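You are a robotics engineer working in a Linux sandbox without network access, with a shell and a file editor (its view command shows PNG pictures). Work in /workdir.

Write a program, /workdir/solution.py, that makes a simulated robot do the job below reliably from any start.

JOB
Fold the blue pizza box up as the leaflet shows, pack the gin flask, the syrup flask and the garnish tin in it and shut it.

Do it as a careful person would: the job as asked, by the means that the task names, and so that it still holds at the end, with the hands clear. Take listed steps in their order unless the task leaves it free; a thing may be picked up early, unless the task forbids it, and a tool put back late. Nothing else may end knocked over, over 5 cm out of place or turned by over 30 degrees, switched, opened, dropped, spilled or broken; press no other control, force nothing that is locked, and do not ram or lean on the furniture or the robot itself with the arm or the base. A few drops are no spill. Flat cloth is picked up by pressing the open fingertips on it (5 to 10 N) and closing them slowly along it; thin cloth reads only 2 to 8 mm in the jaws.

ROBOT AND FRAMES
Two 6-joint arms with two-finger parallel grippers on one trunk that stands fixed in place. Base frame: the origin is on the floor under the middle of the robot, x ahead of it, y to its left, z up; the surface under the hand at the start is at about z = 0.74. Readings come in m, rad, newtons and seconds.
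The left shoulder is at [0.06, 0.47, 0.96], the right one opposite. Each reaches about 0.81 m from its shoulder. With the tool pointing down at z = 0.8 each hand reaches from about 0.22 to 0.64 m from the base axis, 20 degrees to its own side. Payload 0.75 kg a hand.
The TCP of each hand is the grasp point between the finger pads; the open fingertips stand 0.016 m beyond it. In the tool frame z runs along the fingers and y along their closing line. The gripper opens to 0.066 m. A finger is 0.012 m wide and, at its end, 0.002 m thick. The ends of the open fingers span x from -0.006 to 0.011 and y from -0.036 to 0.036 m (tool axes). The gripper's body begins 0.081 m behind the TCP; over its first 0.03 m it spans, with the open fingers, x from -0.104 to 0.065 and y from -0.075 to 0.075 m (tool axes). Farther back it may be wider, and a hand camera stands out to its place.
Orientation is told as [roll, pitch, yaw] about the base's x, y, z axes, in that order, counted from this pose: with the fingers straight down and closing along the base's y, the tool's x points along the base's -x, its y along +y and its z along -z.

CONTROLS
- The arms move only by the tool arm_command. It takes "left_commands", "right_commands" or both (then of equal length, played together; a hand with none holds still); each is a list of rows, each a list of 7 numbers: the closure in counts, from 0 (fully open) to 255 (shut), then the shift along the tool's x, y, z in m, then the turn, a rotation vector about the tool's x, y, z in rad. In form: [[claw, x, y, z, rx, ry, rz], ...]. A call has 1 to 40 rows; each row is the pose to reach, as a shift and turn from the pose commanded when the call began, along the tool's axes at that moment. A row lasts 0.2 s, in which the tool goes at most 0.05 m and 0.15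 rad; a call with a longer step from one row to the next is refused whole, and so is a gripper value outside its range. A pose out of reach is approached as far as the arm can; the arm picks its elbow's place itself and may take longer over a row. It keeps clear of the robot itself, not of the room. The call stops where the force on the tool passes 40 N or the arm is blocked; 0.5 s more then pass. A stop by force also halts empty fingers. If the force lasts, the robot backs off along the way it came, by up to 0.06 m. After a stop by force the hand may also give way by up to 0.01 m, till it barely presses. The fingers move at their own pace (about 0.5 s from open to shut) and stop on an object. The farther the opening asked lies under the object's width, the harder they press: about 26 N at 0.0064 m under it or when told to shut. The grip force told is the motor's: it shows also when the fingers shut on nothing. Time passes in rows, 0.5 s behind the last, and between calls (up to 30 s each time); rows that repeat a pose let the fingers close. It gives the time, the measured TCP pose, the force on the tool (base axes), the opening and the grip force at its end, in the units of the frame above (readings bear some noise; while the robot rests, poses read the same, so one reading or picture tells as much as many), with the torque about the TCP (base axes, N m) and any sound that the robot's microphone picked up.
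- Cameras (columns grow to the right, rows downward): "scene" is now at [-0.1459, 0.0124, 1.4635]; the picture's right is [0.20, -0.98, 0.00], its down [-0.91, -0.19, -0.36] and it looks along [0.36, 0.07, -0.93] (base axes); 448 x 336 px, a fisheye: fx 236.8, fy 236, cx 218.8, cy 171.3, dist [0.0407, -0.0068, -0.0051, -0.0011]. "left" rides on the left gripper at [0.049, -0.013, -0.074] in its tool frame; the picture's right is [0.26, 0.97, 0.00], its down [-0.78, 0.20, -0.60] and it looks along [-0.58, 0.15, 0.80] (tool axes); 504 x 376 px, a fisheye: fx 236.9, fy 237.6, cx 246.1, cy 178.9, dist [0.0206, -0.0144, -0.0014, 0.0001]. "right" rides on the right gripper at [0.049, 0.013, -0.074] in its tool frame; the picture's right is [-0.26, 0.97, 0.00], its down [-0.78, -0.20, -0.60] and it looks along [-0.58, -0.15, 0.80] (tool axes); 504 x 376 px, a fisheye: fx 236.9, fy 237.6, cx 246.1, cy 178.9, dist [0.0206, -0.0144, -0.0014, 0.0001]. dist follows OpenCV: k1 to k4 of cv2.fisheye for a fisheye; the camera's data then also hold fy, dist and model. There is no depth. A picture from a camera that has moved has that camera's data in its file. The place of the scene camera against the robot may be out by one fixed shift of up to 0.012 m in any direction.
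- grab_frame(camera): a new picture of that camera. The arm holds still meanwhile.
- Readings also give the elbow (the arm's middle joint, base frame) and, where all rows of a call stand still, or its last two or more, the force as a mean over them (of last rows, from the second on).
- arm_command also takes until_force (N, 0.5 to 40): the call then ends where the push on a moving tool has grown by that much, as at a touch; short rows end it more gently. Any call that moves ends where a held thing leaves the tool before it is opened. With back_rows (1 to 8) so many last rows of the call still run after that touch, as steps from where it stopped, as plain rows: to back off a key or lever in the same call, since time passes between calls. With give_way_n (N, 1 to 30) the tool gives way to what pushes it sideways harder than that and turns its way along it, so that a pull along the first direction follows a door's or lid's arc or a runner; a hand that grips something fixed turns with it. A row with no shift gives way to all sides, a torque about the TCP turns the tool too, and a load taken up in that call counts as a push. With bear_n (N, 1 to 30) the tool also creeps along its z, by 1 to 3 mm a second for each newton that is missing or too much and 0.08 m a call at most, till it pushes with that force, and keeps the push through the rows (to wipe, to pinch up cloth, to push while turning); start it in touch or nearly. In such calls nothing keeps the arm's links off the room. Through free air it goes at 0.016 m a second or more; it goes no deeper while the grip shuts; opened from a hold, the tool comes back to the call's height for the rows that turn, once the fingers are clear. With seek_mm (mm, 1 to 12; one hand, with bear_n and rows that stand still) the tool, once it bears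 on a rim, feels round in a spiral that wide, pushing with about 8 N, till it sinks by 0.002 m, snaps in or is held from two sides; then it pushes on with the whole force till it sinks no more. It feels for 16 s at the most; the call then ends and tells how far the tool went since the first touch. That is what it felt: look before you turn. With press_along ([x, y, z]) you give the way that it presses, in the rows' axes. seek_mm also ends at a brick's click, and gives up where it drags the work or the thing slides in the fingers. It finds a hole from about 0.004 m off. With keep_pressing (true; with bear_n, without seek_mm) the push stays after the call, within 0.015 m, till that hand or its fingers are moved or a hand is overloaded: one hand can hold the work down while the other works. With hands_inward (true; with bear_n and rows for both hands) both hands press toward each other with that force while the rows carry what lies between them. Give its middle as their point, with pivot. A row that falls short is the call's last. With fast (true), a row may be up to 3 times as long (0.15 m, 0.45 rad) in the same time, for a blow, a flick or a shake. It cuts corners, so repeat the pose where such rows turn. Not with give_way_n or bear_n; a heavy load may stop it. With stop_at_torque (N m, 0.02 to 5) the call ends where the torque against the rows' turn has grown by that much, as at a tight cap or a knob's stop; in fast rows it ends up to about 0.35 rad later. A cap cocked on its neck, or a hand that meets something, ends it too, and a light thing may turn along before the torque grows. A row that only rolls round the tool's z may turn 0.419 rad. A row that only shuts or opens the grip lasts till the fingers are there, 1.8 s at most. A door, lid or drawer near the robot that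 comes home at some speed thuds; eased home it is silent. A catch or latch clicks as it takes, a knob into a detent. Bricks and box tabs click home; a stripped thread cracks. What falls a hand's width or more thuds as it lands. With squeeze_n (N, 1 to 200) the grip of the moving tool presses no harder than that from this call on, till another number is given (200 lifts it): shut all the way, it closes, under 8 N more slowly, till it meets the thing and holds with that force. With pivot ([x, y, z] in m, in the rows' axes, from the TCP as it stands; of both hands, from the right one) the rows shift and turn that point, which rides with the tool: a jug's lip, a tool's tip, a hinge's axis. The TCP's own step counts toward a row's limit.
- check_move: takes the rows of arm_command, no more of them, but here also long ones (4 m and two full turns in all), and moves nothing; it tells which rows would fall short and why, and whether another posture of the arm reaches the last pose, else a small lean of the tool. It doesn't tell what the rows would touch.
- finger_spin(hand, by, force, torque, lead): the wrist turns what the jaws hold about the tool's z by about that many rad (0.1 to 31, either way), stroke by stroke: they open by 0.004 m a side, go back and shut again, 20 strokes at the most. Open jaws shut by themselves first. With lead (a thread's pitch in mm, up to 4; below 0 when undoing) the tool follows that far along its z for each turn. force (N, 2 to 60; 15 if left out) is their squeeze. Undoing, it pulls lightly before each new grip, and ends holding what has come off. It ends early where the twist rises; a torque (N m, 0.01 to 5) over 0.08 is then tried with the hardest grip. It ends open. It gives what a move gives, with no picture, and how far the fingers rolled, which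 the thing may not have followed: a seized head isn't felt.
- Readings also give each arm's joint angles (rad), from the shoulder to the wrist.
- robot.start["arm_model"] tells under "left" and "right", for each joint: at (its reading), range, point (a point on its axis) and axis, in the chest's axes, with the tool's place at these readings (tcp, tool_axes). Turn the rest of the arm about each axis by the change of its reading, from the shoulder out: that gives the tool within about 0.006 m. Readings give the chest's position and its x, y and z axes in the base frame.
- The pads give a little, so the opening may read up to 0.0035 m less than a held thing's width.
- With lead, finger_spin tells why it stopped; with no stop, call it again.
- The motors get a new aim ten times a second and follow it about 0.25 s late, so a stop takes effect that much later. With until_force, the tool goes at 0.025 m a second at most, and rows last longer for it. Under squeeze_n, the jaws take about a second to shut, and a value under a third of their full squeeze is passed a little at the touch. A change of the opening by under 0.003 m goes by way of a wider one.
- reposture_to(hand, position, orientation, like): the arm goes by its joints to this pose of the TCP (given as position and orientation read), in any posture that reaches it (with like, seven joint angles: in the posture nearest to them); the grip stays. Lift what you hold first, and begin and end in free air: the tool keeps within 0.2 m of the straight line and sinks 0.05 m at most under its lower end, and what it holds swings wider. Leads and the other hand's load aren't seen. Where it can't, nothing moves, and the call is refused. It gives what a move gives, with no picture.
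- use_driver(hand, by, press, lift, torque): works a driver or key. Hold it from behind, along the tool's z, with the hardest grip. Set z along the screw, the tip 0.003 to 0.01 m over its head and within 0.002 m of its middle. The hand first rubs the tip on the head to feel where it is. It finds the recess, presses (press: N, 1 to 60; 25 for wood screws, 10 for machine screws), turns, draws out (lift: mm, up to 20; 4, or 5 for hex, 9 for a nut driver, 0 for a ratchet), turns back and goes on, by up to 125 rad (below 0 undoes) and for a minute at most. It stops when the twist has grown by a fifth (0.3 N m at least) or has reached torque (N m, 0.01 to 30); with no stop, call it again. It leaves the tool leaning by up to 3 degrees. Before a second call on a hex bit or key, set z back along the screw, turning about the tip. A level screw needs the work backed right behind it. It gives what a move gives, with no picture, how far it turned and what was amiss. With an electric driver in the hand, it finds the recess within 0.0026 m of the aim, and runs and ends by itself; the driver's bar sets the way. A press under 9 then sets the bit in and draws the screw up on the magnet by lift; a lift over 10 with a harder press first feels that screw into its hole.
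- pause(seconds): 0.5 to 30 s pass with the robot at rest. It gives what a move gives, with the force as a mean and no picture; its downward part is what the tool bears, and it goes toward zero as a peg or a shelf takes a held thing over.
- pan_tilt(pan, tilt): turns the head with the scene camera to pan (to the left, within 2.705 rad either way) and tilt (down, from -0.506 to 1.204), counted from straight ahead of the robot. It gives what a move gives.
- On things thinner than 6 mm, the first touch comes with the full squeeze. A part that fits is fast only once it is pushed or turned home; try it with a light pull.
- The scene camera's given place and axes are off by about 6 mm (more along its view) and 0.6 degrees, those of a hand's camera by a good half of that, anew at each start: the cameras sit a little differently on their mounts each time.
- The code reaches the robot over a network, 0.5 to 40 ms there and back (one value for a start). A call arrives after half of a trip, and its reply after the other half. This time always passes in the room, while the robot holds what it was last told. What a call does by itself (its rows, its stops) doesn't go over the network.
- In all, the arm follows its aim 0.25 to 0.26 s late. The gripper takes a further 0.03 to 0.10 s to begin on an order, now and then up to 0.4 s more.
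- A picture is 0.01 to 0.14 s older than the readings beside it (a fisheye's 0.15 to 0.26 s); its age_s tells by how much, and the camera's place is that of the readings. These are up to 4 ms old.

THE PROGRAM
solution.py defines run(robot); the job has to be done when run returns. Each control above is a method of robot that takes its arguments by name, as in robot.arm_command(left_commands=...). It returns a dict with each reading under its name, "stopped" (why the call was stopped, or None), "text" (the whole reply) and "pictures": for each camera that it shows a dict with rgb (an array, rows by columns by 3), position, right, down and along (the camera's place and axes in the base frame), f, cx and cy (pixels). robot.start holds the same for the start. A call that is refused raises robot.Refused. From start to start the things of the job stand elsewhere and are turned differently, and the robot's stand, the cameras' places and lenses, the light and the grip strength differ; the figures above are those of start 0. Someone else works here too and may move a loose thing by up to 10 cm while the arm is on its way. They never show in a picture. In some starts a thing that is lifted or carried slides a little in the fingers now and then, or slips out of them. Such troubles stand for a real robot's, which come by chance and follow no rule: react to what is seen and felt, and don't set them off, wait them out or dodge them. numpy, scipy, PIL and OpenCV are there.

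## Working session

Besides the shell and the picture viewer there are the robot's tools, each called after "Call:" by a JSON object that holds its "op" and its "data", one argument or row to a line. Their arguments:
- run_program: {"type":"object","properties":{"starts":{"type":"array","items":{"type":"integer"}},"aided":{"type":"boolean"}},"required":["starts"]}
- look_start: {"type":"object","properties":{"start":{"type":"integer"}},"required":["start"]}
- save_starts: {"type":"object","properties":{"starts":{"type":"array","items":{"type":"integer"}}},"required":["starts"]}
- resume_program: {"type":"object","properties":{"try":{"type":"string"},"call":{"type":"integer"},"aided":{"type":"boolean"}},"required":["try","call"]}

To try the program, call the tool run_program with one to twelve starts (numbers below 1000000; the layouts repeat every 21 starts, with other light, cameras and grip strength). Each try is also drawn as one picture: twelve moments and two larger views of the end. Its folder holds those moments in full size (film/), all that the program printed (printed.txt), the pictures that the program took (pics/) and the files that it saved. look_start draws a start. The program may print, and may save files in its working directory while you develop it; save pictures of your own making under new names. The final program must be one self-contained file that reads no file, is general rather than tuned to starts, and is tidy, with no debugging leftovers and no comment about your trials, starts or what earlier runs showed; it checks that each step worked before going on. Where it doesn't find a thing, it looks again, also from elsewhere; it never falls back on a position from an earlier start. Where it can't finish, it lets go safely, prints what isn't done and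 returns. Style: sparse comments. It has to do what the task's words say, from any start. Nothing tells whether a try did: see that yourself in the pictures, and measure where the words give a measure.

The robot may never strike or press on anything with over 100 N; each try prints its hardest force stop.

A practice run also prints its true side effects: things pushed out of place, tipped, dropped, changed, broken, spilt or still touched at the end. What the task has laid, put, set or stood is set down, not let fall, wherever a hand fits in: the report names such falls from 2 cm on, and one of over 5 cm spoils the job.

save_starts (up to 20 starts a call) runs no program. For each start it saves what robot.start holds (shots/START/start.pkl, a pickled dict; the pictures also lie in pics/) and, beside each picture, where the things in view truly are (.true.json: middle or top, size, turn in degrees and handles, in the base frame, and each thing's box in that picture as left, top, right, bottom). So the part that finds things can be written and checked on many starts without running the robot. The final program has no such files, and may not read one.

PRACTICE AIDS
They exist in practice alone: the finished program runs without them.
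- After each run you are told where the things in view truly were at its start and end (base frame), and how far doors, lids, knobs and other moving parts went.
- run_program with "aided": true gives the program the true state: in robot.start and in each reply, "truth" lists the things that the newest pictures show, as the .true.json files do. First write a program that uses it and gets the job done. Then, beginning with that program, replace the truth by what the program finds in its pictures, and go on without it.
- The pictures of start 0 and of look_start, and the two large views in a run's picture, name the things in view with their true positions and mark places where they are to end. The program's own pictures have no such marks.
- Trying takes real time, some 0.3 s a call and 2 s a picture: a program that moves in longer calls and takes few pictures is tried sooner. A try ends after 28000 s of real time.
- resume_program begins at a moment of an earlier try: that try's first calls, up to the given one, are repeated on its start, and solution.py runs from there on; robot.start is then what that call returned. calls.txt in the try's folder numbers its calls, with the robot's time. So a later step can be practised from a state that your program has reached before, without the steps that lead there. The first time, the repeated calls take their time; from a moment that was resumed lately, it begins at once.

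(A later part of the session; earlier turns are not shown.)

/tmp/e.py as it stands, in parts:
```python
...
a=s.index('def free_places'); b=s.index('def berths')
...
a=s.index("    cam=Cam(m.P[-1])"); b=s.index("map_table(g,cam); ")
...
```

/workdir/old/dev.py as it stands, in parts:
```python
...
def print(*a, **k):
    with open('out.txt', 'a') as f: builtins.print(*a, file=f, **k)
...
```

```bash
cd /workdir && cat kin.py cam.py && cat dev.py && cat dry.py
```

```text
"""Folds the pizza box from its flat blank, packs the two flasks and the tin in it, and shuts it."""
import contextlib
import copy
import functools
import itertools
import math
import re

import cv2
import numpy as np
from numpy.lib.stride_tricks import sliding_window_view
from scipy.ndimage import gaussian_filter1d, maximum_filter1d
from scipy.optimize import least_squares
from scipy.spatial.transform import Rotation as Rot

D = math.radians
R0 = np.diag([-1.0, 1.0, -1.0])
SIDE = {'left': -1.0, 'right': 1.0}
L1, L2, L3, A1 = 0.3059, 0.3, 0.1998, 0.1963


def Rx(a):
    c, s = math.cos(a), math.sin(a)
    return np.array([[1, 0, 0], [0, c, -s], [0, s, c]])


def Ry(a):
    c, s = math.cos(a), math.sin(a)
    return np.array([[c, 0, s], [0, 1, 0], [-s, 0, c]])


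def Rz(a):
    c, s = math.cos(a), math.sin(a)
    return np.array([[c, -s, 0], [s, c, 0], [0, 0, 1]])


def rpy2R(o):
    return Rz(o[2]) @ Ry(o[1]) @ Rx(o[0]) @ R0


def logR(R):
    return Rot.from_matrix(R).as_rotvec()


def expR(v):
    return Rot.from_rotvec(v).as_matrix()


def shoulder(h):
    return np.array([0.06, -0.47 * SIDE[h], 0.96])


def fk(h, q, jac=False):
    """The tool's pose at the six joint angles, or its turn and Jacobian."""
    s = SIDE[h]
    S = shoulder(h)
    Ra = Rz(s * q[0])
    E = S + Ra @ Ry(q[1] + A1) @ [0, 0, L1]
    Rf = Ra @ Ry(q[1] + q[2])
    W = E + Rf[:, 2] * L2
    Rg = Rf @ Rz(s * q[3])
    R = Rg @ Ry(q[4]) @ Rz(s * q[5])
    p = W + R[:, 2] * L3
    if not jac:
        return pose(p, R)
    ax = [np.array([0, 0, s]), Ra[:, 1], Ra[:, 1], s * Rf[:, 2], Rg[:, 1], s * R[:, 2]]
    pt = [S, S, E, W, W, W]
    return R, np.array([np.r_[np.cross(a, p - o), a] for a, o in zip(ax, pt)]).T


def ik(h, T, near=None):
    """The elbow-up joint angles for the tool's pose, or None beyond reach."""
    s, R = SIDE[h], T[:3, :3]
    w = T[:3, 3] - R[:, 2] * L3 - shoulder(h)
    d = np.linalg.norm(w)
    if d > L1 + L2 - 1e-4:
        return None
    head = math.atan2(w[1], w[0])
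    lean = math.atan2(math.hypot(w[0], w[1]), w[2])
    a = math.acos((L1 * L1 + d * d - L2 * L2) / (2 * L1 * d))
    b = math.acos((L2 * L2 + d * d - L1 * L1) / (2 * L2 * d))
    q2 = lean - a - A1
    q3 = lean + b - q2
    M = (Rz(head) @ Ry(q2 + q3)).T @ R
    q5 = math.acos(np.clip(M[2, 2], -1, 1))
    q4 = math.atan2(M[1, 2], M[0, 2])
    q6 = math.atan2(M[2, 1], -M[2, 0])
    q = np.array([s * head, q2, q3, s * q4, q5, s * q6])
    if near is not None:
        wrap = lambda x: (x + math.pi) % (2 * math.pi) - math.pi
        alt = q * [1, 1, 1, 1, -1, 1] + [0, 0, 0, math.pi, 0, math.pi]
        cands = [near + wrap(c - near) for c in (q, alt)]
        q = min(cands, key=lambda c: np.abs(c - near).sum())
    return q


def joints(reply, h):
    return np.delete(np.array(reply[h + '_joint angles']), 2)


class Cam:
    """A fisheye picture with its pose: R's columns are right, down, along."""

    def __init__(self, d):
        self.rgb = np.asarray(d['rgb'])
        self.p = np.array(d['position'], float)
        u, _, vt = np.linalg.svd(np.array([d['right'], d['down'], d['along']], float).T)
        self.R = u @ vt
        self.f = np.array([d['f'], d.get('fy', d['f'])], float)
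        self.c = np.array([d['cx'], d['cy']], float)
        self.k = np.array(d.get('dist', [0, 0, 0, 0]), float)

    def bend(self, t):
        s, k = t * t, self.k
        return t * (1 + s * (k[0] + s * (k[1] + s * (k[2] + s * k[3]))))

    def pixel(self, X):
        r = np.maximum(np.hypot(X[..., 0], X[..., 1]), 1e-9)
        t = np.minimum(np.arctan2(r, X[..., 2]), 1.35)
        return X[..., :2] * (self.bend(t) / r)[..., None] * self.f + self.c

    def project(self, P):
        return self.pixel((np.asarray(P, float) - self.p) @ self.R)

    def ray(self, uv):
        m = (np.asarray(uv, float) - self.c) / self.f
        r = np.maximum(np.linalg.norm(m, axis=-1), 1e-9)
        t = r.copy()
        for _ in range(6):
            t = np.minimum(t + r - self.bend(t), 1.4)
        return np.concatenate([m * (np.sin(t) / r)[..., None], np.cos(t)[..., None]], -1)

    def on_plane(self, uv, z):
        d = self.ray(uv) @ self.R.T
        return self.p + d * ((z - self.p[2]) / np.minimum(d[..., 2], -1e-3))[..., None]


def sample(img, uv):
    m = uv.astype(np.float32)
    return cv2.remap(img, m[..., 0], m[..., 1], cv2.INTER_LINEAR, borderMode=cv2.BORDER_CONSTANT)


# ---------------- development harness
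import pickle, base64, builtins, sys, traceback, time, zlib
np.set_printoptions(suppress=True, linewidth=220, precision=1)
NAMES = {'left side': ('side', 1), 'right side': ('side', -1), 'front wall': 'front', 'wall top': 'top', 'inner wall': 'inner', 'back wall': 'back', 'lid': 'lid', 'lid flap': 'flap',
         'left lid wing': ('wing', 1), 'right lid wing': ('wing', -1), 'left front ear': ('ear', 1, 1), 'left back ear': ('ear', 1, -1), 'right front ear': ('ear', -1, 1), 'right back ear': ('ear', -1, -1)}
def short(k): return k if isinstance(k, str) else k[0][0] + ''.join('+' if s > 0 else '-' for s in k[1:])
def say(*a):
    with open('out.txt', 'a') as f: builtins.print(*a, file=f)
def where():
    f, out = sys._getframe(1), []
    while f:
        n = f.f_lineno
        for name, lo, hi in SPANS:
            if lo < n <= hi and f.f_code.co_filename == where.__code__.co_filename and f.f_code.co_name not in ('send', 'pause', 'frame', '<lambda>', 'both', '<genexpr>'): out.append('%s:%d' % (f.f_code.co_name, n - lo))
        f = f.f_back
    return '<'.join(out[:2])
class Spy:
    def __init__(s, robot):
        s.robot, s.start, s.Refused = robot, robot.start, robot.Refused
        s.st = dict(calls=0, true={}, told={}, B=None, tb=None, things={}, start=None); s.log = []; s.g = None
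    def note(s, r, kind, kw):
        st = s.st
        for t in r.get('truth', []):
            n = t['name'].replace('blue pizza box ', ''); st['things'][n] = t
            if 'now' in t and n in NAMES: st['true'][NAMES[n]] = t['now']
            if n == 'blue pizza box': st['B'] = planar(*t['centre'][:2], D(t['yaw'] - 180)); st['tb'] = (round(t['centre'][0] * 1000), round(t['centre'][1] * 1000), round(t['yaw'] % 360 - 180), t['tilt'])
        now = {k: round(v, 1 if abs(v) < 4 else None) for k, v in st['true'].items()}
        ch = ['%s=%s' % (short(k), v) for k, v in now.items() if abs(v - st['told'].get(k, 0)) > (0.9 if abs(v) < 4 else 1.5)]
        st['told'].update({k: v for k, v in now.items() if '%s=%s' % (short(k), v) in ch})
        pos = {'box': st['tb'], **{n[:3]: (*[round(c * 1000) for c in t['centre'][:2]], round(t['yaw']), t['tilt'], round(t['centre'][2] * 1000 - 740)) for n, t in st['things'].items() if n in ITEMS}}
        for n, v in pos.items():
            if v and (n not in st['told'] or np.abs(np.subtract(v, st['told'][n])).max() > 2): ch.append('%s=%s' % (n, ','.join(map(str, v)))); st['told'][n] = v
        x = ''
        for h in SIDE:
            if h + '_commands' in kw and st['B'] is not None and s.g:
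                T = pose(r[h + '_position'], rpy2R(r[h + '_orientation']))
                x += ' %s%s o%.0f f%.1f' % (h[0], np.round(apply(np.linalg.inv(st['B']) @ T, getattr(s.g, h).spot) * 1000).astype(int).tolist(), r[h + '_opening'] * 1000, r[h + '_grasp_force'])
                F = np.array(r[h + '_contact_force']); x += ' F%s' % np.round(F).astype(int).tolist() if np.linalg.norm(F) > 27 else ''
        extra = [l[:160] for l in r.get('text', '').split('\n') if l and not l.startswith(('t:', 'left_', 'right_', 'left joints', 'right joints', 'chest', 'head', 'stops so far'))] if kind in ('arm_command', 'pause') else []
        if kind == 'arm_command' or ch or extra: say('#%d %s%s' % (st['calls'], where(), x.replace(', ', ' ')), *ch, *['!' + e for e in extra])
    def __getattr__(s, kind):
        def call(**kw):
            r = getattr(s.robot, kind)(**kw); s.st['calls'] += 1; s.note(r, kind, kw)
            return {k: v for k, v in r.items() if k != 'truth'}
        return call
    def picture(s, cam, **kw):
        d = dict(vars(cam)); d['rgb'] = cv2.imencode('.png', cam.rgb)[1]; d['view'] = zlib.compress(np.uint8(cam.view).tobytes())
        s.log.append(dict(call=s.st['calls'], cam=d, where=where(), true=dict(s.st['true']), trueB=s.st['B'], things=dict(s.st['things']), **kw))
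def spy_on(spy):
    match, items = Job.match, find_items
    def m(g, cam, places, slack, error, about, share, **kw):
        args = dict(places=places, slack=slack, error=error, about=about, kw=kw, angles=dict(g.angles), doubt=dict(g.doubt), options=list(g.options)); before = dict(g.angles)
        b = match(g, cam, places, slack, error, about, share, **kw); st = spy.st
        spy.picture(cam, args=args, fit=b and (b.B, b.angles))
        x = 'NO MATCH'
        if b:
            x = '%d/%d odd%.0f' % (b.found, b.shown, b.odd)
            if st['B'] is not None:
                X = apply(np.linalg.inv(b.B), about); e = lambda B: np.round((apply(B, X) - apply(st['B'], X)) * 1000).astype(int).tolist()
                x += ' local%s world%s %.0f' % (e(b.B), np.round((b.place - st['B'])[:2, 3] * 1000).astype(int).tolist(), (heading(b.place) - heading(st['B']) + 180) % 360 - 180)
            x += ' ' + ' '.join('%s:%.0f(%s)' % (short(k), g.angles[k], '%.0f' % st['true'][k] if k in st['true'] else '?') for k in g.doubt if k in args['options'][0] or abs(g.angles[k] - st['true'].get(k, g.angles[k])) > 5) + (' UNSURE' if g.options[0] else '')
        say('   see #%d %s %s' % (st['calls'], where(), x.replace(', ', ' ')))
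        return b
    def err(n, T):
        t = spy.st['things'].get(n)
        return '%s%s' % (n[:3], [round(v) for v in ((*(T[:2, 3] - t['centre'][:2]) * 1000, ((heading(T) - t['yaw'] + 180) % 360 - 180) * ('tin' not in n)) if t else (*T[:2, 3] * 1000, heading(T)))])
    def fi(cam, *a, **kw):
        out = items(cam, *a, **kw); spy.picture(cam, items=out)
        say('   items #%d' % spy.st['calls'], where(), *[err(n, T).replace(', ', ' ') for n, T in out.items()]); return out
    def f1(fit1):
        def f(cam, *a):
            out = fit1(cam, *a); found = spy.log[-1]['items']; name = min(found, key=lambda n: apart(found[n], out)[0])
            spy.log[-1]['item'] = (name, out); say('   item', err(name, out).replace(', ', ' '), 'z%.0f' % (out[2, 3] * 1000 - 740)); return out
        return f
    Job.match = m; globals().update(find_items=fi, fit_tin=f1(fit_tin), fit_flask=f1(fit_flask))
    Failed.__init__ = lambda e, *a: (Exception.__init__(e, *a), say('   FAILED', where(), *a) if 'out of view' not in a[0] else 0)[0]
def run(robot):
    spy = Spy(robot); spy_on(spy); g = Job(spy); spy.g = g; first = 0
    if STATE:
        st = pickle.loads(zlib.decompress(base64.b64decode(STATE))); first = st.pop('step'); spy.st = st.pop('spy')
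        for h in SIDE: vars(getattr(g, h)).update(st.pop(h))
        vars(g).update(st)
    else: spy.note(robot.start, 'start', {})
    try:
        for k, (what, done, step) in list(enumerate(STEPS))[first:]:
            st = {n: v for n, v in vars(g).items() if n not in ('robot', 'last', 'left', 'right')}
            st.update({h: {n: v for n, v in vars(getattr(g, h)).items() if n != 'rig'} for h in SIDE}, step=k, spy=spy.st)
            pickle.dump(st, open('cp_%d.pkl' % k, 'wb')); say('-- %d %s: call %d t %.0f' % (k, what, spy.st['calls'], g.last['t']))
            if k == UNTIL: break
            def counted(g, n=[0]):
                n[0] += 1
                if n[0] > TRIES: raise KeyboardInterrupt
                step(g)
            trouble = attempt(g, what, done, counted)
            if trouble: say('GAVE UP', what, trouble); break
        else: say('-- DONE t %.0f' % g.last['t'])
    except KeyboardInterrupt: say('GAVE UP', what, 'tries')
    except Exception: say('CRASH', traceback.format_exc())
    finally:
        spy.grab_frame(camera='scene'); say('END', ' '.join('%s=%.0f' % (short(k), v) for k, v in spy.st['true'].items()))
        pickle.dump(spy.log, open('log.pkl', 'wb'))
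# usage: dry.py layouts... : reach / leaflet check without the robot
import sys,pickle,time
from mk import source
from lay import layout
exec(source()+"STATE=''\n")
say=builtins.print
Failed.__init__=lambda e,*a:(Exception.__init__(e,*a),print('    FAILED',where(),*a))[0]
class Mock:
    class Refused(Exception): pass
    def __init__(s,i):
        s.start=pickle.load(open(f'shots/{i}/start.pkl','rb')); s.r=dict(s.start,text='',stopped=None); s.T,s.P=layout(i) if i<20 else (pickle.load(open('runs/080_start20/cp_1.pkl','rb'))['spy']['things'],None)
    def arm_command(s,**kw):
        for h in SIDE:
            if h+'_commands' in kw:
                a=getattr(g,h); T=fk(h,a.q); s.r[h+'_position']=T[:3,3]; s.r[h+'_orientation']=Rot.from_matrix(T[:3,:3]@R0).as_euler('xyz'); s.r[h+'_opening']=max(.002,OPEN*(1-a.grip/255)); s.r[h+'_grasp_force']=15; s.r[h+'_joint angles']=np.insert(a.q,2,0)
        s.r['t']+=.2*len(list(kw.values())[0])+.5; s.n=getattr(s,'n',0)+1
        return dict(s.r)
    def pause(s,seconds): s.r['t']+=seconds; return dict(s.r)
plan0=Arm.plan
def plan(a,T,*r):
    out=plan0(a,T,*r); w=where()
    d=np.linalg.norm(T[:3,3]-T[:3,2]*L3-shoulder(a.h)); c=clearance(g.room-(g.room<.001),T,OPEN*(1-a.grip/255))
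    if d>.592: warn[w+' far']=max(warn.get(w+' far',0),round(d*1000))
    if c<0: warn[w+' room']=min(warn.get(w+' room',0),round(c*1000))
    if np.abs(a.q[[3,5]]).max()>2.93: warn[w+' wrist']=round(np.abs(a.q[[3,5]]).max(),2)
    if abs(a.q[4])<.12: warn[w+' sing']=round(a.q[4],2)
    return out
Arm.plan=plan; Arm.pinch=lambda a,*r:a.jaws(0)
def look(g,*a,**k): g.options=[{}]; return g.B
Job.look=look; Job.watch=lambda g,*a:look(g) is not None; Job.survey=lambda g:g.park()
def spot(g,a,n,b=0): return True
holds=lambda a,n:True
sd=set_down
def set_down(a,T,name): sd(a,T,name); V and print('    ',a.h,name,np.round(T[:2,3]*1000),'lean %.0f'%math.degrees(math.acos(-T[2,2])))
V='-v' in sys.argv; last=int(sys.argv[sys.argv.index('-u')+1]) if '-u' in sys.argv else 99
for i in [int(x) for x in sys.argv[1:(sys.argv+['-v']).index('-u' if '-u' in sys.argv else '-v')]]:
    m=Mock(i); g=Job(m); warn={}; b=m.T['blue pizza box']; g.B=planar(*b['centre'][:2],D(b['yaw']-180)); t0=time.time()
    g.items={n:planar(*m.T[n]['centre'][:2],D(m.T[n]['yaw'])) for n in ITEMS}
    if i<20: cam=Cam(m.P[-1]); cam.view=clear_view(cam,'scene'); B=find_box(cam,g.B,{},[[0]],.05)[0]; cam.p+=(g.B-Sight(cam,B,{},{},(.008,.008,.05),(0,0,.008,0,0,0),B[:3,3],gap=3,reaches=(12,6)).B)[:3,3]; map_table(g,cam)
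    else: st=pickle.load(open('runs/080_start20/cp_1.pkl','rb')); g.table,g.room=st['table'],st['room']
    g.park(); print(i)
    for what,done,step in STEPS[1:last]:
        try:
            for k in range(3):
                if not done(g): step(g); g.clicks=2*(g.clicks>0 or 'roll' in what)
            if not done(g): print('   NOT DONE',what)
            if 'ready' in what and any(in_the_way(g,n) for n in ITEMS): print('   in the way',[n for n in ITEMS if in_the_way(g,n)])
        except Failed as e: break
    print('   t %.0f calls %d cpu %.0f'%(m.r['t'],m.n,time.time()-t0),warn)
```

```bash
cd /workdir && mkdir -p v && cat > ps.py <<'E'
# usage: ps.py RUNDIR cols scale n... : sheet of the program's own pictures
import sys,glob,cv2,numpy as np
d=sys.argv[1]; cols=int(sys.argv[2]); K=float(sys.argv[3])
L=sorted(glob.glob(d+'/pics/*.png'),key=lambda p:int(p.split('/')[-1].split('_')[0]))
if len(sys.argv)==4: print(' '.join(p.split('/')[-1][:-4] for p in L)); sys.exit()
ims=[]
for n in sys.argv[4:]:
    p=[p for p in L if int(p.split('/')[-1].split('_')[0])==int(n)][0]
    im=cv2.resize(cv2.imread(p),(int(504*K),int(376*K)),interpolation=cv2.INTER_CUBIC); cv2.putText(im,p.split('/')[-1][:-4],(5,18),0,0.55,(0,255,255),2); ims.append(im)
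while len(ims)%cols: ims.append(0*ims[0])
cv2.imwrite('v/a.png',np.vstack([np.hstack(ims[i:i+cols]) for i in range(0,len(ims),cols)]))
E
for s in 1010 1015 1023; do python3 ps.py runs/089_start$s 3 1; echo; done; cat runs/089_start1010/pics/$(ls runs/089_start1010/pics | grep json | sed -n 8p)
```

```text
000_scene 000_left 000_right 004_left 005_right 008_scene 012_right 014_scene 015_scene 016_scene 020_left 037_left 041_left 059_left 064_right 077_scene 082_left 098_right 122_right 138_right 140_scene 141_scene 144_right 151_left 173_right 178_left 189_right 197_right 209_right 214_right 222_left 232_right 244_right 247_right 258_right 262_right 273_right 276_right 287_right 292_scene 293_scene 296_right 302_left 320_right 323_right 332_left 340_left 366_left 369_left 377_right 390_right 391_scene 399_right 410_right 419_right 429_right 437_right 446_scene 456_right 465_right 472_left 480_left 488_left 491_left 494_left 505_left 511_left 515_scene 516_scene 517_scene 518_scene 519_scene 520_scene

000_scene 000_left 000_right 004_left 005_right 008_scene 012_right 014_scene 015_scene 016_scene 020_left 034_left 039_right 050_left 063_scene 066_right 076_left 089_scene 092_right 104_scene 109_left 122_right 145_right 161_right 163_scene 164_scene 167_right 174_left 194_right 199_left 207_right 215_right 226_right 231_right 239_left 248_right 259_right 262_right 273_right 277_right 288_right 291_right 302_right 307_scene 308_scene 311_right 317_left 335_right 338_right 347_left 355_left 383_left 386_left 394_right 407_right 408_scene 417_right 428_right 438_right 449_right 459_right 468_scene 475_right 484_right 492_right 502_right 508_left 516_left 526_left 530_scene 531_scene 534_left 538_scene 539_scene 542_left 546_scene 547_scene 550_left 554_scene 555_scene 558_left

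000_scene 000_left 000_right 004_left 005_right 008_scene 012_right 014_scene 015_scene 016_scene 020_right 034_scene 035_scene 039_left 055_left 061_right 079_right 084_right 097_scene 102_left 117_right 141_right 156_right 158_scene 159_scene 162_left 175_left 180_right 187_left 206_right 210_left 221_right 229_right 241_right 246_right 254_left 266_right 277_right 280_right 291_right 295_right 306_right 309_right 320_right 324_scene 325_scene 328_left 342_left 347_right 353_left 371_right 374_right 383_left 392_left 423_left 426_left 436_left 444_right 457_right 458_scene 468_right 479_right 487_right 500_right 510_right 519_scene 526_right 535_right 541_left 550_left 556_left 559_left 568_left 577_left 582_scene 583_scene 584_scene 585_scene 586_scene 587_scene

{"position": [-0.1254, -0.0164, 1.482], "right": [-0.1968, -0.9804, 0.0], "down": [-0.7961, 0.1598, -0.5837], "along": [0.5723, -0.1149, -0.812], "f": 236.8, "cx": 218.8, "cy": 171.3, "fy": 236.0, "dist": [0.0407, -0.0068, -0.0051, -0.0011], "model": "fisheye", "age_s": 0.231}
```

```bash
cd /workdir && python3 ps.py runs/089_start1010 3 1 16 20 37 41 59 77
```

```text
(no output)
```

View /workdir/v/a.png

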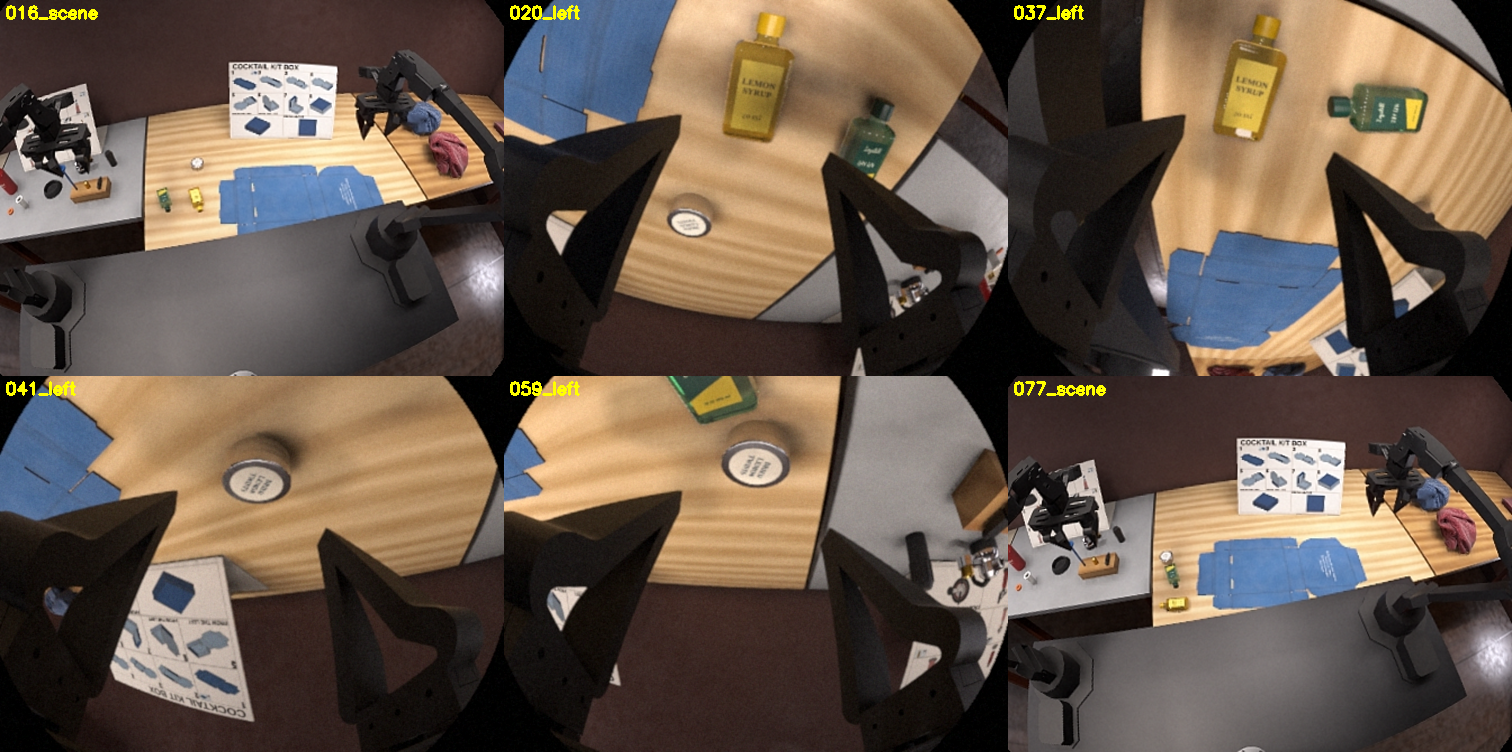

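```bash
cd /workdir && python3 - <<'E'
import cv2,numpy as np,glob
d='runs/089_start1010/pics/'
ims=[]
for n in ['077','140','292','391','446','515']:
    im=cv2.imread(d+n+'_scene.png')[90:250,90:330]; im=cv2.resize(im,None,fx=2.1,fy=2.1,interpolation=cv2.INTER_CUBIC); cv2.putText(im,n,(5,18),0,0.6,(0,255,255),2); ims.append(im)
for n in ['082_left','151_left','178_left','222_left','302_left','332_left']:
    im=cv2.resize(cv2.imread(d+n+'.png'),(504,336)); cv2.putText(im,n,(5,18),0,0.6,(0,255,255),2); ims.append(im)
cv2.imwrite('v/a.png',np.vstack([np.hstack(ims[i:i+3]) for i in range(0,12,3)]))
E
```

```text
(no output)
```

View /workdir/v/a.png

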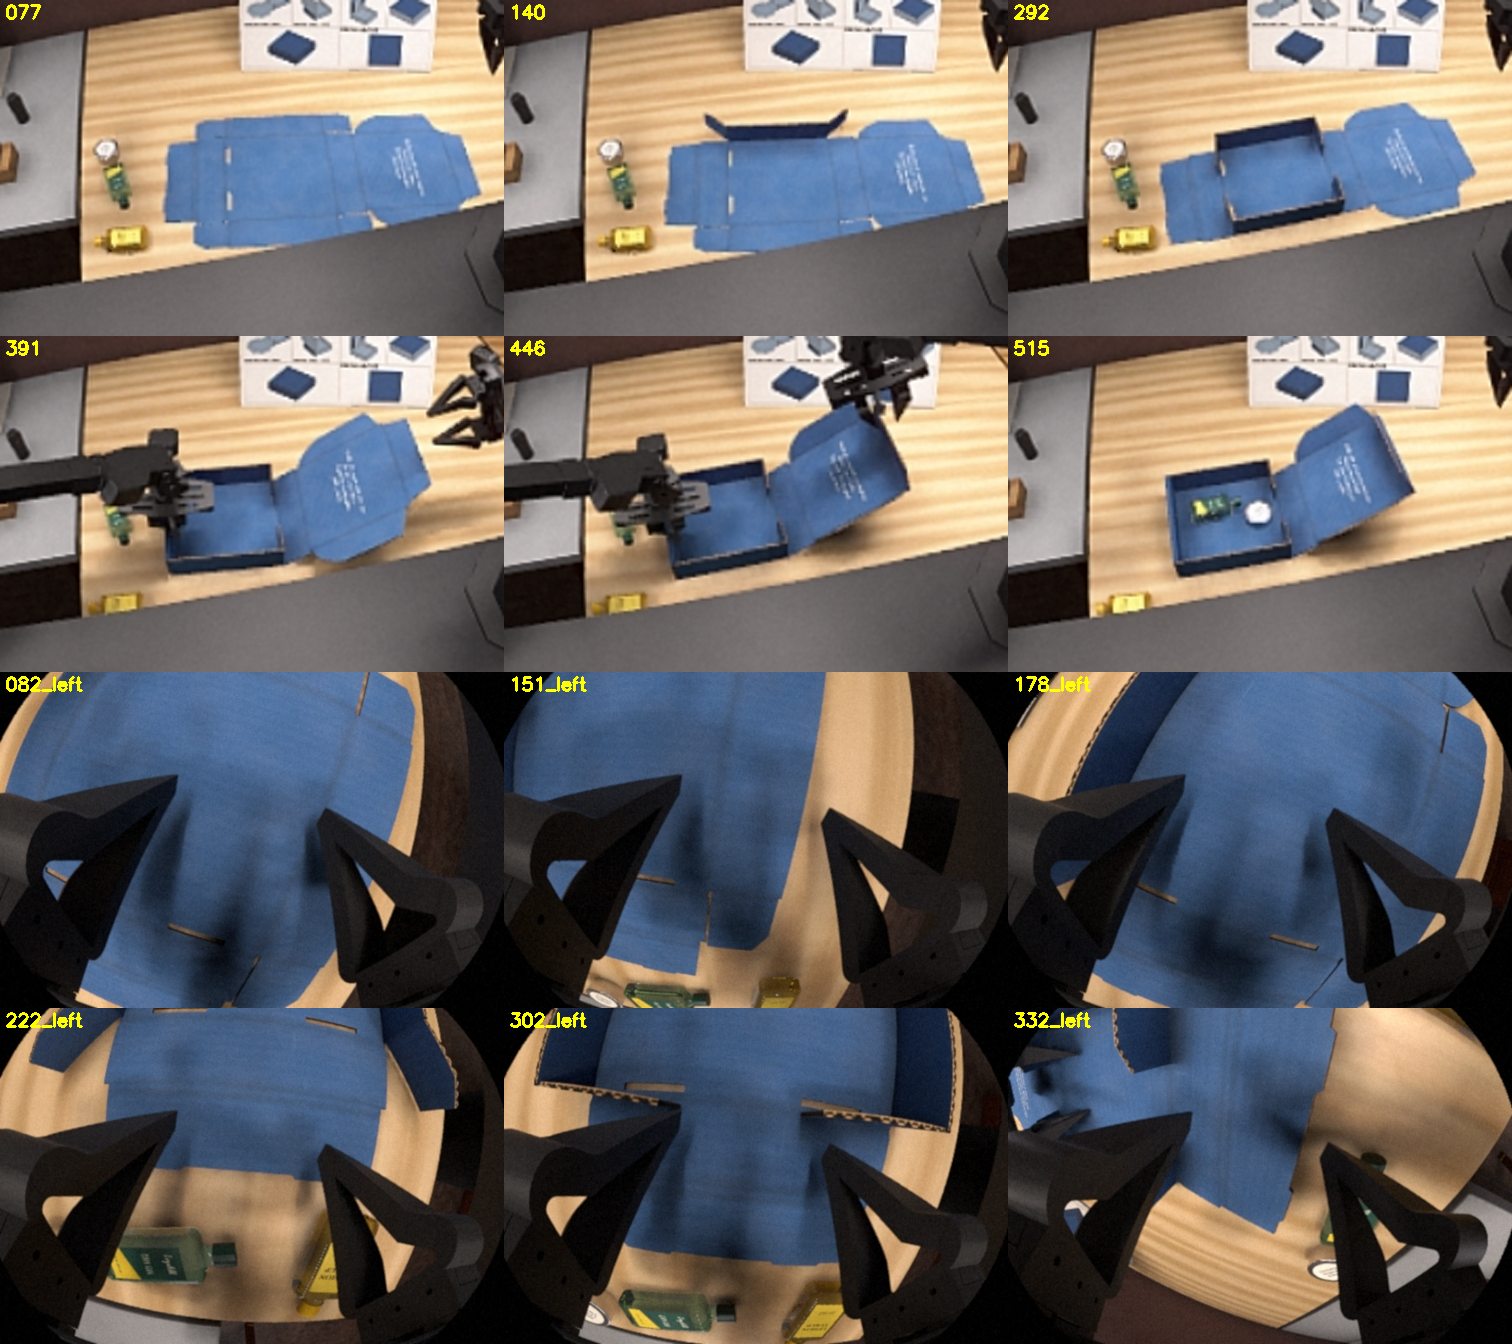

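```bash
cd /workdir && cat fold.py && python3 ps.py runs/089_start1010 3 1 296 302 320 323 332 340
```

```text
# Where both arms reach the box best for each fold: x, y and turn. The box's own x points to its far side, its y to its front.
FLAT = 0.36, -0.14, -5
NEAR_PLACE = 0.415, -0.115, -8
EAR_PLACE = 0.36, -0.125, 0
FRONT_PLACE = 0.36, -0.108, 3
LID_PLACE = 0.36, -0.035, 0


def station(place):
    return planar(place[0], place[1], D(place[2]))


def is_at(g, place, within=0.015, turned=7):
    d, a = apart(g.B, station(place))
    return d < within and a < D(turned)


def leaning(g, a, x, y, lean):
    v = apply(np.linalg.inv(g.B), shoulder(a.h))[:2] - np.array([x, y]) / 1000
    return aim(math.degrees(math.atan2(v[1], v[0])) - math.copysign(72, lean), 0, lean)


def press(g, a, x, y, R, force=20, opening=OPEN, z=3):
    a.finger(0)
    a.go(g.B @ hand([x, y, z + 37], R), OPEN, 0.04)
    B = g.look(a, needed=False)
    a.move(B @ hand([x, y, z + 17], R), opening=opening)
    a.settle(B @ hand([x, y, z + 9], R), 0.004)
    a.move(B @ hand([x, y, z + 2], R), step=0.004)
    a.move(a.want, push=(0, 0, -force - 3))
    a.rest()


def touch(g, a, goal, wanted):
    """Where and how the hand best presses on the blank, near y = wanted, to slide it to the goal."""
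    H = cv2.dilate(g.room, np.ones((9, 9)))

    def cost(way):
        ends = [B @ hand([*way[:2], 0], way[2]) for B in (g.B, goal)]
        borne = all(g.table[spots(apply(T, [[0, 0.04, 0], [0, -0.04, 0]]))].all() for T in ends)
        free = borne and all(clearance(H, up(0.008) @ T, OPEN) > 0 for T in ends)
        return sum(effort(a.h, T) for T in ends) + abs(way[1] - wanted) / 100 + abs(way[0]) / 100 if free else math.inf

    if a is g.right:
        ways = itertools.product((-45, 0, 45), (-240, -180, -120, -70, -30), (aim(0), aim(180)))
    else:
        ways = [(x, y, leaning(g, a, x, y, lean)) for x, y, lean in itertools.product((-45, 0, 45), (60, 120, 175), (20, 30, 38))]
    best = min(ways, key=cost)
    return best if cost(best) < math.inf else None


def drag(g):
    """Slides the flat blank to its working place under the pressed fingertips; it takes both hands to turn it."""
    turn = apart(g.B, station(FLAT))[1]
    goal = blend(g.B, station(FLAT), min(1, D(45) / max(turn, 1e-6)))
    touches = {g.right: touch(g, g.right, goal, -240), g.left: touch(g, g.left, goal, 175)}
    if turn < D(4) or not all(touches.values()):
        goal = pose(station(FLAT)[:3, 3], g.B[:3, :3])
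        touches = {g.right: touch(g, g.right, goal, -70)}
    if not all(touches.values()):
        raise Failed('the blank is out of reach')
    for a, way in touches.items():
        press(g, a, *way, 13)
    legs = {}
    for a in touches:
        way = [up(-0.006 * (a is g.right)) @ blend(g.B, goal, k / 6) @ np.linalg.inv(g.B) @ a.want for k in range(1, 7)]
        ahead = (way[-1] - a.want)[:3, 3]
        legs[a] = way, 7 * ahead / (np.linalg.norm(ahead) + 0.005) - [0, 0, 13]
    together(legs, 0.006)
    g.B = goal
    for a in touches:
        a.rise()
    g.park()
    g.watch(0.25)


def ready(g):
    q = ik('right', g.B @ hand([155, -20, 0], aim(0, -20), 30))
    return is_at(g, FLAT, 0.02, 8) and q is not None and q[1] < HIGH[1]


def take_wall(g, y):
    a = g.right
    H = lambda z: hand([91.5 + 24 * cos(g.angles[FAR]), y, z], aim(0))
    a.finger(0)
    a.go(g.B @ H(72), 0.04)
    B = g.look(a)
    a.move(B @ H(24), step=0.01)
    a.pinch()
    return a.want


def slide(g, a, place):
    """Moves the box, held by a wall, to the place."""
    M = station(place) @ np.linalg.inv(g.B)
    a.move(up(0.003) @ a.want, up(0.003) @ M @ a.want, M @ a.want, step=0.008, turn=0.04)
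    g.B = station(place)


def bring(g, place):
    if not is_at(g, place, 0.012, 5):
        g.park(g.left)
        take_wall(g, -50)
        slide(g, g.right, place)
        g.right.jaws(0.03)
        g.right.rise(0.05)


def crack(g, part, place, then):
    """Starts a stiff crease: one hand pins the panel by its hinge while the other tips the base up by the far wall."""
    a, pin = g.right, g.left
    g.park(pin)
    take_wall(g, -50 if part == NEAR else -45)
    slide(g, a, place)
    B, held = g.B, np.linalg.inv(g.B) @ a.want
    if part == NEAR:
        press(g, pin, -106, 20, aim(180, 0, -22), opening=0.004)
        turn, most, rest = lambda t: twist([0, 0, 0, 0, -D(t), 0], [-0.0915, 0, 0]), 42, 18
    else:
        press(g, pin, 0, 111, aim(180, 0, -25), opening=0.004)
        turn, most, rest = lambda t: twist([0, 0, 0, -D(t), 0, 0], [0, 0.0965, 0]), 36, 15
    tip = apply(held, a.spot)
    arc = lambda t: B @ hand(apply(turn(t), tip) * 1000, turn(t / 2 if part == NEAR else t * 0.3)[:3, :3] @ aim(0))
    g.expect({part: rest}, {part: 0}, doubt=5)
    a.move(*map(arc, range(6, most + 1, 6)), step=0.012)
    g.pause(6)
    a.move(*map(arc, range(most - 6, 17, -6)), step=0.012)
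    pin.rise(0.07)
    g.park(pin)
    a.move(*map(arc, (12, 6, 0)), step=0.012)
    g.B = B
    if then != place:
        slide(g, a, then)
    a.jaws(0.03)
    a.rise(0.05)
    a.go(g.B @ (hand([-120, -20, 70], aim(180, 0, 0)) if part == NEAR else hand([0, 110, 110], aim(0, 0, -25))), OPEN)
    g.look(a)


def scoop(g, a, E):
    """Works a fingertip against the flat side's cut edge and lifts it by friction, feeling for a slip."""
    H = lambda t, lean, out, dz: B @ E @ hand([51.3 * cos(t) + out, 0, 51.3 * sin(t) + dz + 3 * sin(lean)], aim(0, -lean), 30)
    F = lambda inward, lift: (B @ E)[:3, :3] @ [-inward, 0, lift]
    stages = (2, 12, 0, 10, 0), (6, 18, 0, 10, 1), (12, 20, 0, 10, 2), (20, 20, 0, 10, 1), (32, 18, 1, 9, 0), (45, 12, 3, 7, 0)
    for _ in range(4):
        B = g.B
        a.go(H(0, 2, 8, 30), 0.06, 0.03)
        a.settle(H(0, 2, 7, 12))
        B = g.look(a)
        if g.angles[FAR] > 8:
            return None
        a.move(H(0, 2, 5, 4), H(0, 2, 5, -2), step=0.004, push=[F(0, 0), F(0, -4)])
        B = B @ up(a.tip(B)[2] / 1000)
        for k in range(2):
            a.move(H(0, 2 + 2 * k, -1, -1), step=0.003, push=F(11, -5))
            a.move(H(0, 20, -1, -1), turn=0.04, push=F(11, -6))
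            a.move(H(0, 20, 3, -1), H(0, 4 + 3 * k, 4, -1), step=0.003, turn=0.05, push=F(-2, -4))
        a.move(H(0, 7, -1, -1), step=0.003, push=F(12, -5))
        more = 2
        for t, lean, deep, push, lift in stages:
            a.move(H(t, lean, -1, -deep), push=F(push + more, lift), step=0.003, turn=0.05)
            felt = 2 * a.squeeze()
            if felt < 0.15 * push:
                break
            more = np.clip(more + 0.8 * (push - felt), -3, 8) if push > 9 else more / 2
        else:
            a.move(H(60, 8, -1, -4), H(75, 4, 0, -10), push=[F(7, 0), F(5, 0)], step=0.004)
            return B
        a.rise(0.01)
        g.expect({FAR: 0}, {FAR: max(0, t / 2 - 5)}, doubt=4)
    raise Failed('the side slips off the fingertip')


def fold_side(g, s):
    """Folds the side far past upright and holds it there, so that it springs back to a right angle."""
    a, pin, part = g.right, g.left, ('side', s)
    if s < 0:
        bring(g, NEAR_PLACE)
    elif g.angles[part] <= 8 and not ready(g):
        drag(g)
    a.go(g.B @ hand([110 * s, -80, 80], aim(90 - 90 * s)), OPEN)
    if s > 0:
        press(g, pin, -45, 0, leaning(g, pin, -45, 0, -35))
    else:
        press(g, pin, 18, 15, aim(198, 0, -33), opening=0.046)
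    E = pose([0.0915 * s, -0.02, 0], Rz(D(90 - 90 * s)))
    H = lambda t, lean, out, dz: B @ E @ hand([51.3 * cos(t) + out, 0, 51.3 * sin(t) + dz], aim(0, -lean), 30)
    F = lambda inward, lift: (B @ E)[:3, :3] @ [-inward, 0, lift]
    a.finger(30)
    B = scoop(g, a, E) if s > 0 and g.angles[part] <= 8 else None
    if B is None:
        B = g.B
        a.go(H(g.angles[part], 5, 8, 20), 0.06)
        B, t0 = g.look(a), g.angles[part]
        deep = min(12, 51.3 * sin(t0) - 1)
        a.move(H(t0, 5, 8, -deep), H(t0, 8, -1, -deep), push=[F(0, 0), F(3, 0)], step=0.005)
        a.move(*[H(t, 8 if t < 65 else 4, -1, -10) for t in np.linspace(t0, max(t0, 75), 6)[1:]], push=F(4, 0.5), step=0.004)
    g.expect({part: 92}, {part: 70}, {part: 40}, {part: 10})
    for e in 1, -1:
        g.angles['ear', s, e], g.doubt['ear', s, e] = -28, 14
    r = lambda t: 36 + max(0, t - 100) / 9
    arc = lambda t: B @ E @ hand([r(t) * cos(t) + 1.5 * sin(t), -25 * s, r(t) * sin(t) + 1.5 - 1.5 * cos(t)], aim(0, 0, 6 - 6 * s), 14)
    a.move(arc(90), opening=0.028, push=F(5, 0), step=0.005)
    a.finger(14)
    for way, step in ((100, 110, 120), 0.006), ((128, 136, 143, 149, 155), 0.0025):
        a.move(*map(arc, way), push=[F(5 * sin(t), 5 * cos(t)) for t in way], step=step, hold=8 * (way[-1] < 155))
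    g.expect({part: 135})
    B, t = g.look(a, needed=False), 155
    g.expect({part: 92}, {part: 70}, {part: 40}, {part: 10})
    for _ in range(8):
        x, _, z = a.tip(B @ E)
        reached = math.degrees(math.atan2(z - 1.5, x) + math.asin(1.5 / math.hypot(x, z - 1.5)))
        if reached > 154.5:
            break
        t += min(6, 157.5 - reached)
        a.move(arc(t), push=F(5 * sin(t), 5 * cos(t)), step=0.002, hold=3)
    a.force = a.force / 2
    a.rest()
    g.pause(12)
    a.move(*[up(-0.003 * (t < 125)) @ arc(t) for t in np.linspace(150, 80, 6)[1:]], step=0.008)
    a.rise(0.045)
    pin.rise()
    g.park(pin)
    a.go(g.B @ hand([70 * s, -20, 90], aim(90 - 90 * s)), OPEN)
    g.look(a)


EARS = [('ear', s, e) for e in (1, -1) for s in (1, -1)]


def fold_ears(g):
    """Pinches each ear from above and over-folds it about its crease."""
    a = g.right
    bring(g, EAR_PLACE)
    press(g, g.left, 0, 180, aim(180, 0, -30), 12)
    a.finger(0)
    for part in EARS:
        _, s, e = part
        if g.angles[part] > 75:
            continue
        r, low, least, most, rest = (30, 34, -30, 146, 85) if e > 0 else (41, 35, -20, 155, 92)
        lean = lambda t: -14 * np.clip(1 - t / 70, 0, 1) * (s > 0 < e)
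        ear = lambda t: B @ pose([0.0915 * s, 0.0932 * e, 0], Rz(D(t * s * e)))
        P = lambda t, z=low: ear(t) @ hand([0, r * e, z], aim(0 if s * e > 0 else 180, 0, lean(t)))
        B = g.B
        a.go(P(max(least + 5, g.angles[part]), 68), 0.05)
        B, t0 = g.look(a), g.angles[part] + 6 if g.angles[part] > 15 else least
        a.move(P(t0, 68), P(t0), step=0.01)
        g.expect({part: -40}, {part: 45}, {part: 85}, {part: 0})
        a.pinch()
        g.expect({part: rest}, {part: 45}, {part: t0})
        a.move(*map(P, np.linspace(t0, most, 12)[1:]), turn=0.09)
        g.pause(10)
        if a.opening() < 0.001:
            raise Failed('the ear slipped from the fingers')
        g.expect({part: rest}, {part: 55}, doubt=5)
        a.move(*map(P, np.linspace(most, 90, 5)), turn=0.12)
        a.jaws(0.02)
        a.move(P(90, 68), P(90, 85), opening=[None, OPEN], step=0.015)
        g.look(a, needed=False)
    g.left.rise()


def raise_front(g):
    a, E = g.left, pose([-0.015, 0.0965, 0], Rz(D(90)))
    H = lambda t, lean, out, dz, y=30: B @ E @ hand([105.5 * cos(t) + out, 0, 105.5 * sin(t) + dz], aim(0, -lean), y)
    F = lambda inward, lift: (B @ E)[:3, :3] @ [-inward, 0, lift]
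    B = g.B
    a.finger(30)
    a.go(H(g.angles['front'], 20, 12, 20), 0.06)
    B, t0 = g.look(a), g.angles['front']
    deep = min(16, 105.5 * sin(t0) - 2)
    g.expect({'front': 44}, {'front': t0}, doubt=6)
    a.move(H(t0, 20, 16, -deep), H(t0, 24, -6, -deep), step=0.008)
    a.move(*[H(t, 32 - t / 2.5, -6, -16) for t in np.linspace(t0, 50, 5)[1:]], push=F(1, 1), step=0.006)
    a.move(H(60, 8, -3, -16), H(72, 8, 0, -16), H(85, 8, 1, -16, 22), H(95, 8, 1, -16, 14),
           opening=[0.06, 0.06, 0.044, 0.028], push=F(3, 0), step=0.006)
    g.pause(8)
    a.move(*[H(t, 8, 2, -14, 14) for t in (80, 65, 50, 40)], H(40, 8, 10, 35, 14), step=0.012)


ROLL = 'front', 'top', 'inner'
ROLLS = [dict(zip(ROLL, angles)) for angles in ((90, 81, 98), (52, 55, 30), (52, 50, 64), (52, 15, 74))]


def roll_front(g):
    """Raises the front wall and rolls the inner wall over the ears till its tabs reach the base."""
    a, pin, E = g.left, g.right, pose([-0.02, 0, 0], Rz(D(90)))
    bring(g, FRONT_PLACE)
    press(g, pin, -10, -20, aim(0, 0, -33))
    if g.angles['front'] < 33:
        raise_front(g)

    def behind(front, top, inner=0, out=0, dz=0):
        way = max(front + top + inner, 102)
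        y, z = apply(panel_frames({'front': front, 'top': top, 'inner': inner})['inner'], [0, 0.202, 0])[1:] * 1000
        return B @ E @ hand([y - 28 * cos(way) + out, 0, z - 28 * sin(way) + dz], aim(0, -20, 10), -36)

    def squeeze(y, z, lean, less=None, push=(0, 0), **kw):
        width = (98 - y) / cos(lean)
        a.finger(-width / 2)
        T = B @ E @ hand([y - 3, 0, z], aim(0, -lean, 10), -width / 2)
        a.move(T, opening=None if less is None else (width - less) / 1000, push=F(*push), **kw)

    astride = lambda front, out=0, dz=0: B @ E @ hand([97 + 42 * cos(front) + out, 0, 42 * sin(front) + dz], aim(0, -35, 10), 33)
    F = lambda inward, down: B[:3, :3] @ [0, -inward, -down]
    B = g.B
    a.finger(-36)
    a.go(behind(*map(g.angles.get, ROLL), 12, 50), OPEN)
    B = g.look(a)
    f0, t0, i0 = map(g.angles.get, ROLL)
    if f0 < 30:
        raise Failed('the front wall fell back')
    g.expect(*ROLLS, dict(zip(ROLL, (f0, t0, i0))), doubt=2)
    if t0 + i0 < 50:
        a.move(behind(f0, t0, i0, 12, 50), behind(f0, t0, i0, 12), behind(f0, t0, i0), step=0.008)
        a.move(*[behind(f, t0, i0) for f in np.linspace(f0, 92, 5)[1:]], push=F(2, 0), step=0.008)
        way = [t for t in (12, 25, 40, 55, 70) if t > t0] + [90]
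        a.move(*[behind(92, t) for t in way], push=[F(8 * cos(t), 8 * sin(t)) for t in way], step=0.005)
    else:
        a.finger(33)
        a.move(astride(f0, 16, 70), astride(f0, 16), step=0.01)
        a.move(*map(astride, np.linspace(f0, 92, 5)), push=F(4, 0), step=0.006)
        squeeze(60, 68, 35, 0, (4, 0), step=0.005)
    squeeze(61, 54, 20, 0, (5, 6), step=0.003, hold=2)
    for y, z, lean, inward in (61, 46, 18, 4), (64, 34, 13, 2), (67, 22, 7, 0), (71, 14, 0, 0):
        squeeze(y, z, lean, 0 if z < 40 else None, (inward, 11), step=0.003)
    for _ in range(5):
        if a.tip(B)[2] < 9.5:
            break
        z -= min(4, a.tip(B)[2] - 7.5)
        squeeze(y, z, 0, None, (0, 11), step=0.001, hold=1)
    z = a.tip(B)[2]
    for y, less in (77, 5), (83, 5), (89, 9):
        squeeze(y, z, 0, less, (0, 5), step=0.003, hold=2)
    with contextlib.suppress(Failed):
        squeeze(y, z - 2, 0, None, (0, 13), hold=1)
        squeeze(y, z - 2, -8, None, (0, 13), turn=0.04)
        g.pause(4)
    squeeze(y, z + 2, 0)
    a.jaws(0.03)
    a.jaws(OPEN)
    a.rise(0.08)
    pin.rise(0.07)
    g.park(pin)
    a.go(g.B @ hand([0, 70, 90], aim(90, 0, 10)))
    locked(g)
    g.look(a)


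def locked(g):
    """Whether both tabs were heard to click, which fixes the tray's shape."""
    if g.clicks >= 2:
        g.know({**ROLLS[0], **dict.fromkeys([FAR, NEAR, *EARS[:2]], 90)})
    return g.clicks >= 2


def rolled(g):
    return locked(g) or g.angles['front'] > 80 and g.angles['top'] + g.angles['inner'] > 160


def seat_tabs(g):
    """Squeezes the rolled wall and drags it down, or presses on it from above, till the tabs click home."""
    a = g.left
    H = lambda z, lean=0: B @ hand([x, 92, z], aim(90, -lean, 16))
    for x in 0, -45, 30:
        if g.clicks < 2:
            B = g.B
            a.finger(0)
            a.go(H(75), 0.05)
            B = g.look(a)
            a.move(H(75), H(14), step=0.012)
            a.jaws(0.004, 4)
            a.move(H(12), H(12, -8), push=(0, 0, -14), turn=0.04)
            a.move(H(12, -4))
            a.jaws(0.03)
            a.rise(0.07)
        if g.clicks < 2:
            press(g, a, x, 92, aim(180, 0, -15), 18, z=54)
            a.rise()
    if g.clicks < 2:
        g.expect(*ROLLS, doubt=2)
        raise Failed('the tabs do not click')
```

View /workdir/v/a.png

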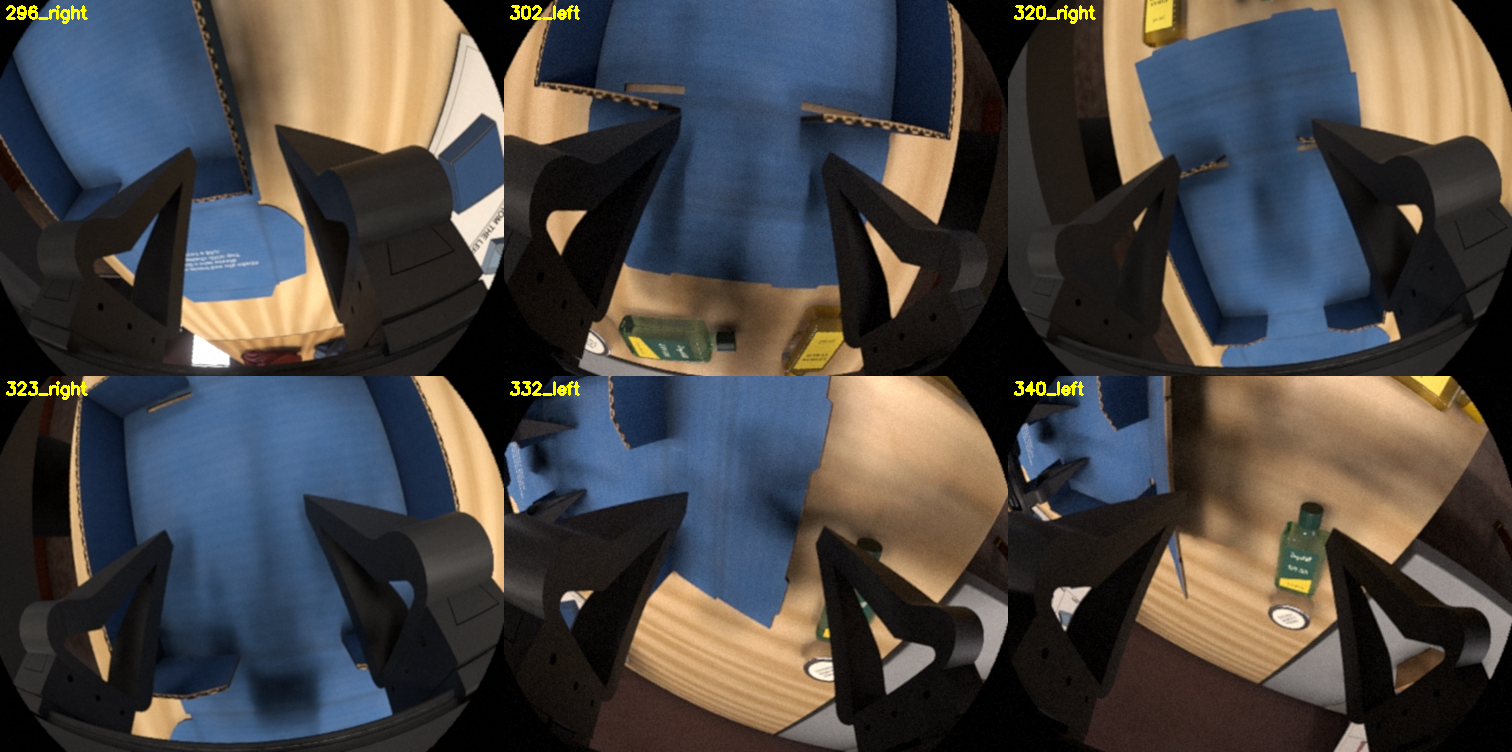

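```bash
cd /workdir && python3 ps.py runs/089_start1015 3 1 508 516 526 530 534 542 && cp v/a.png v/b.png && python3 ps.py runs/089_start1023 3 1 16 20 34 35 39 97
```

```text
(no output)
```

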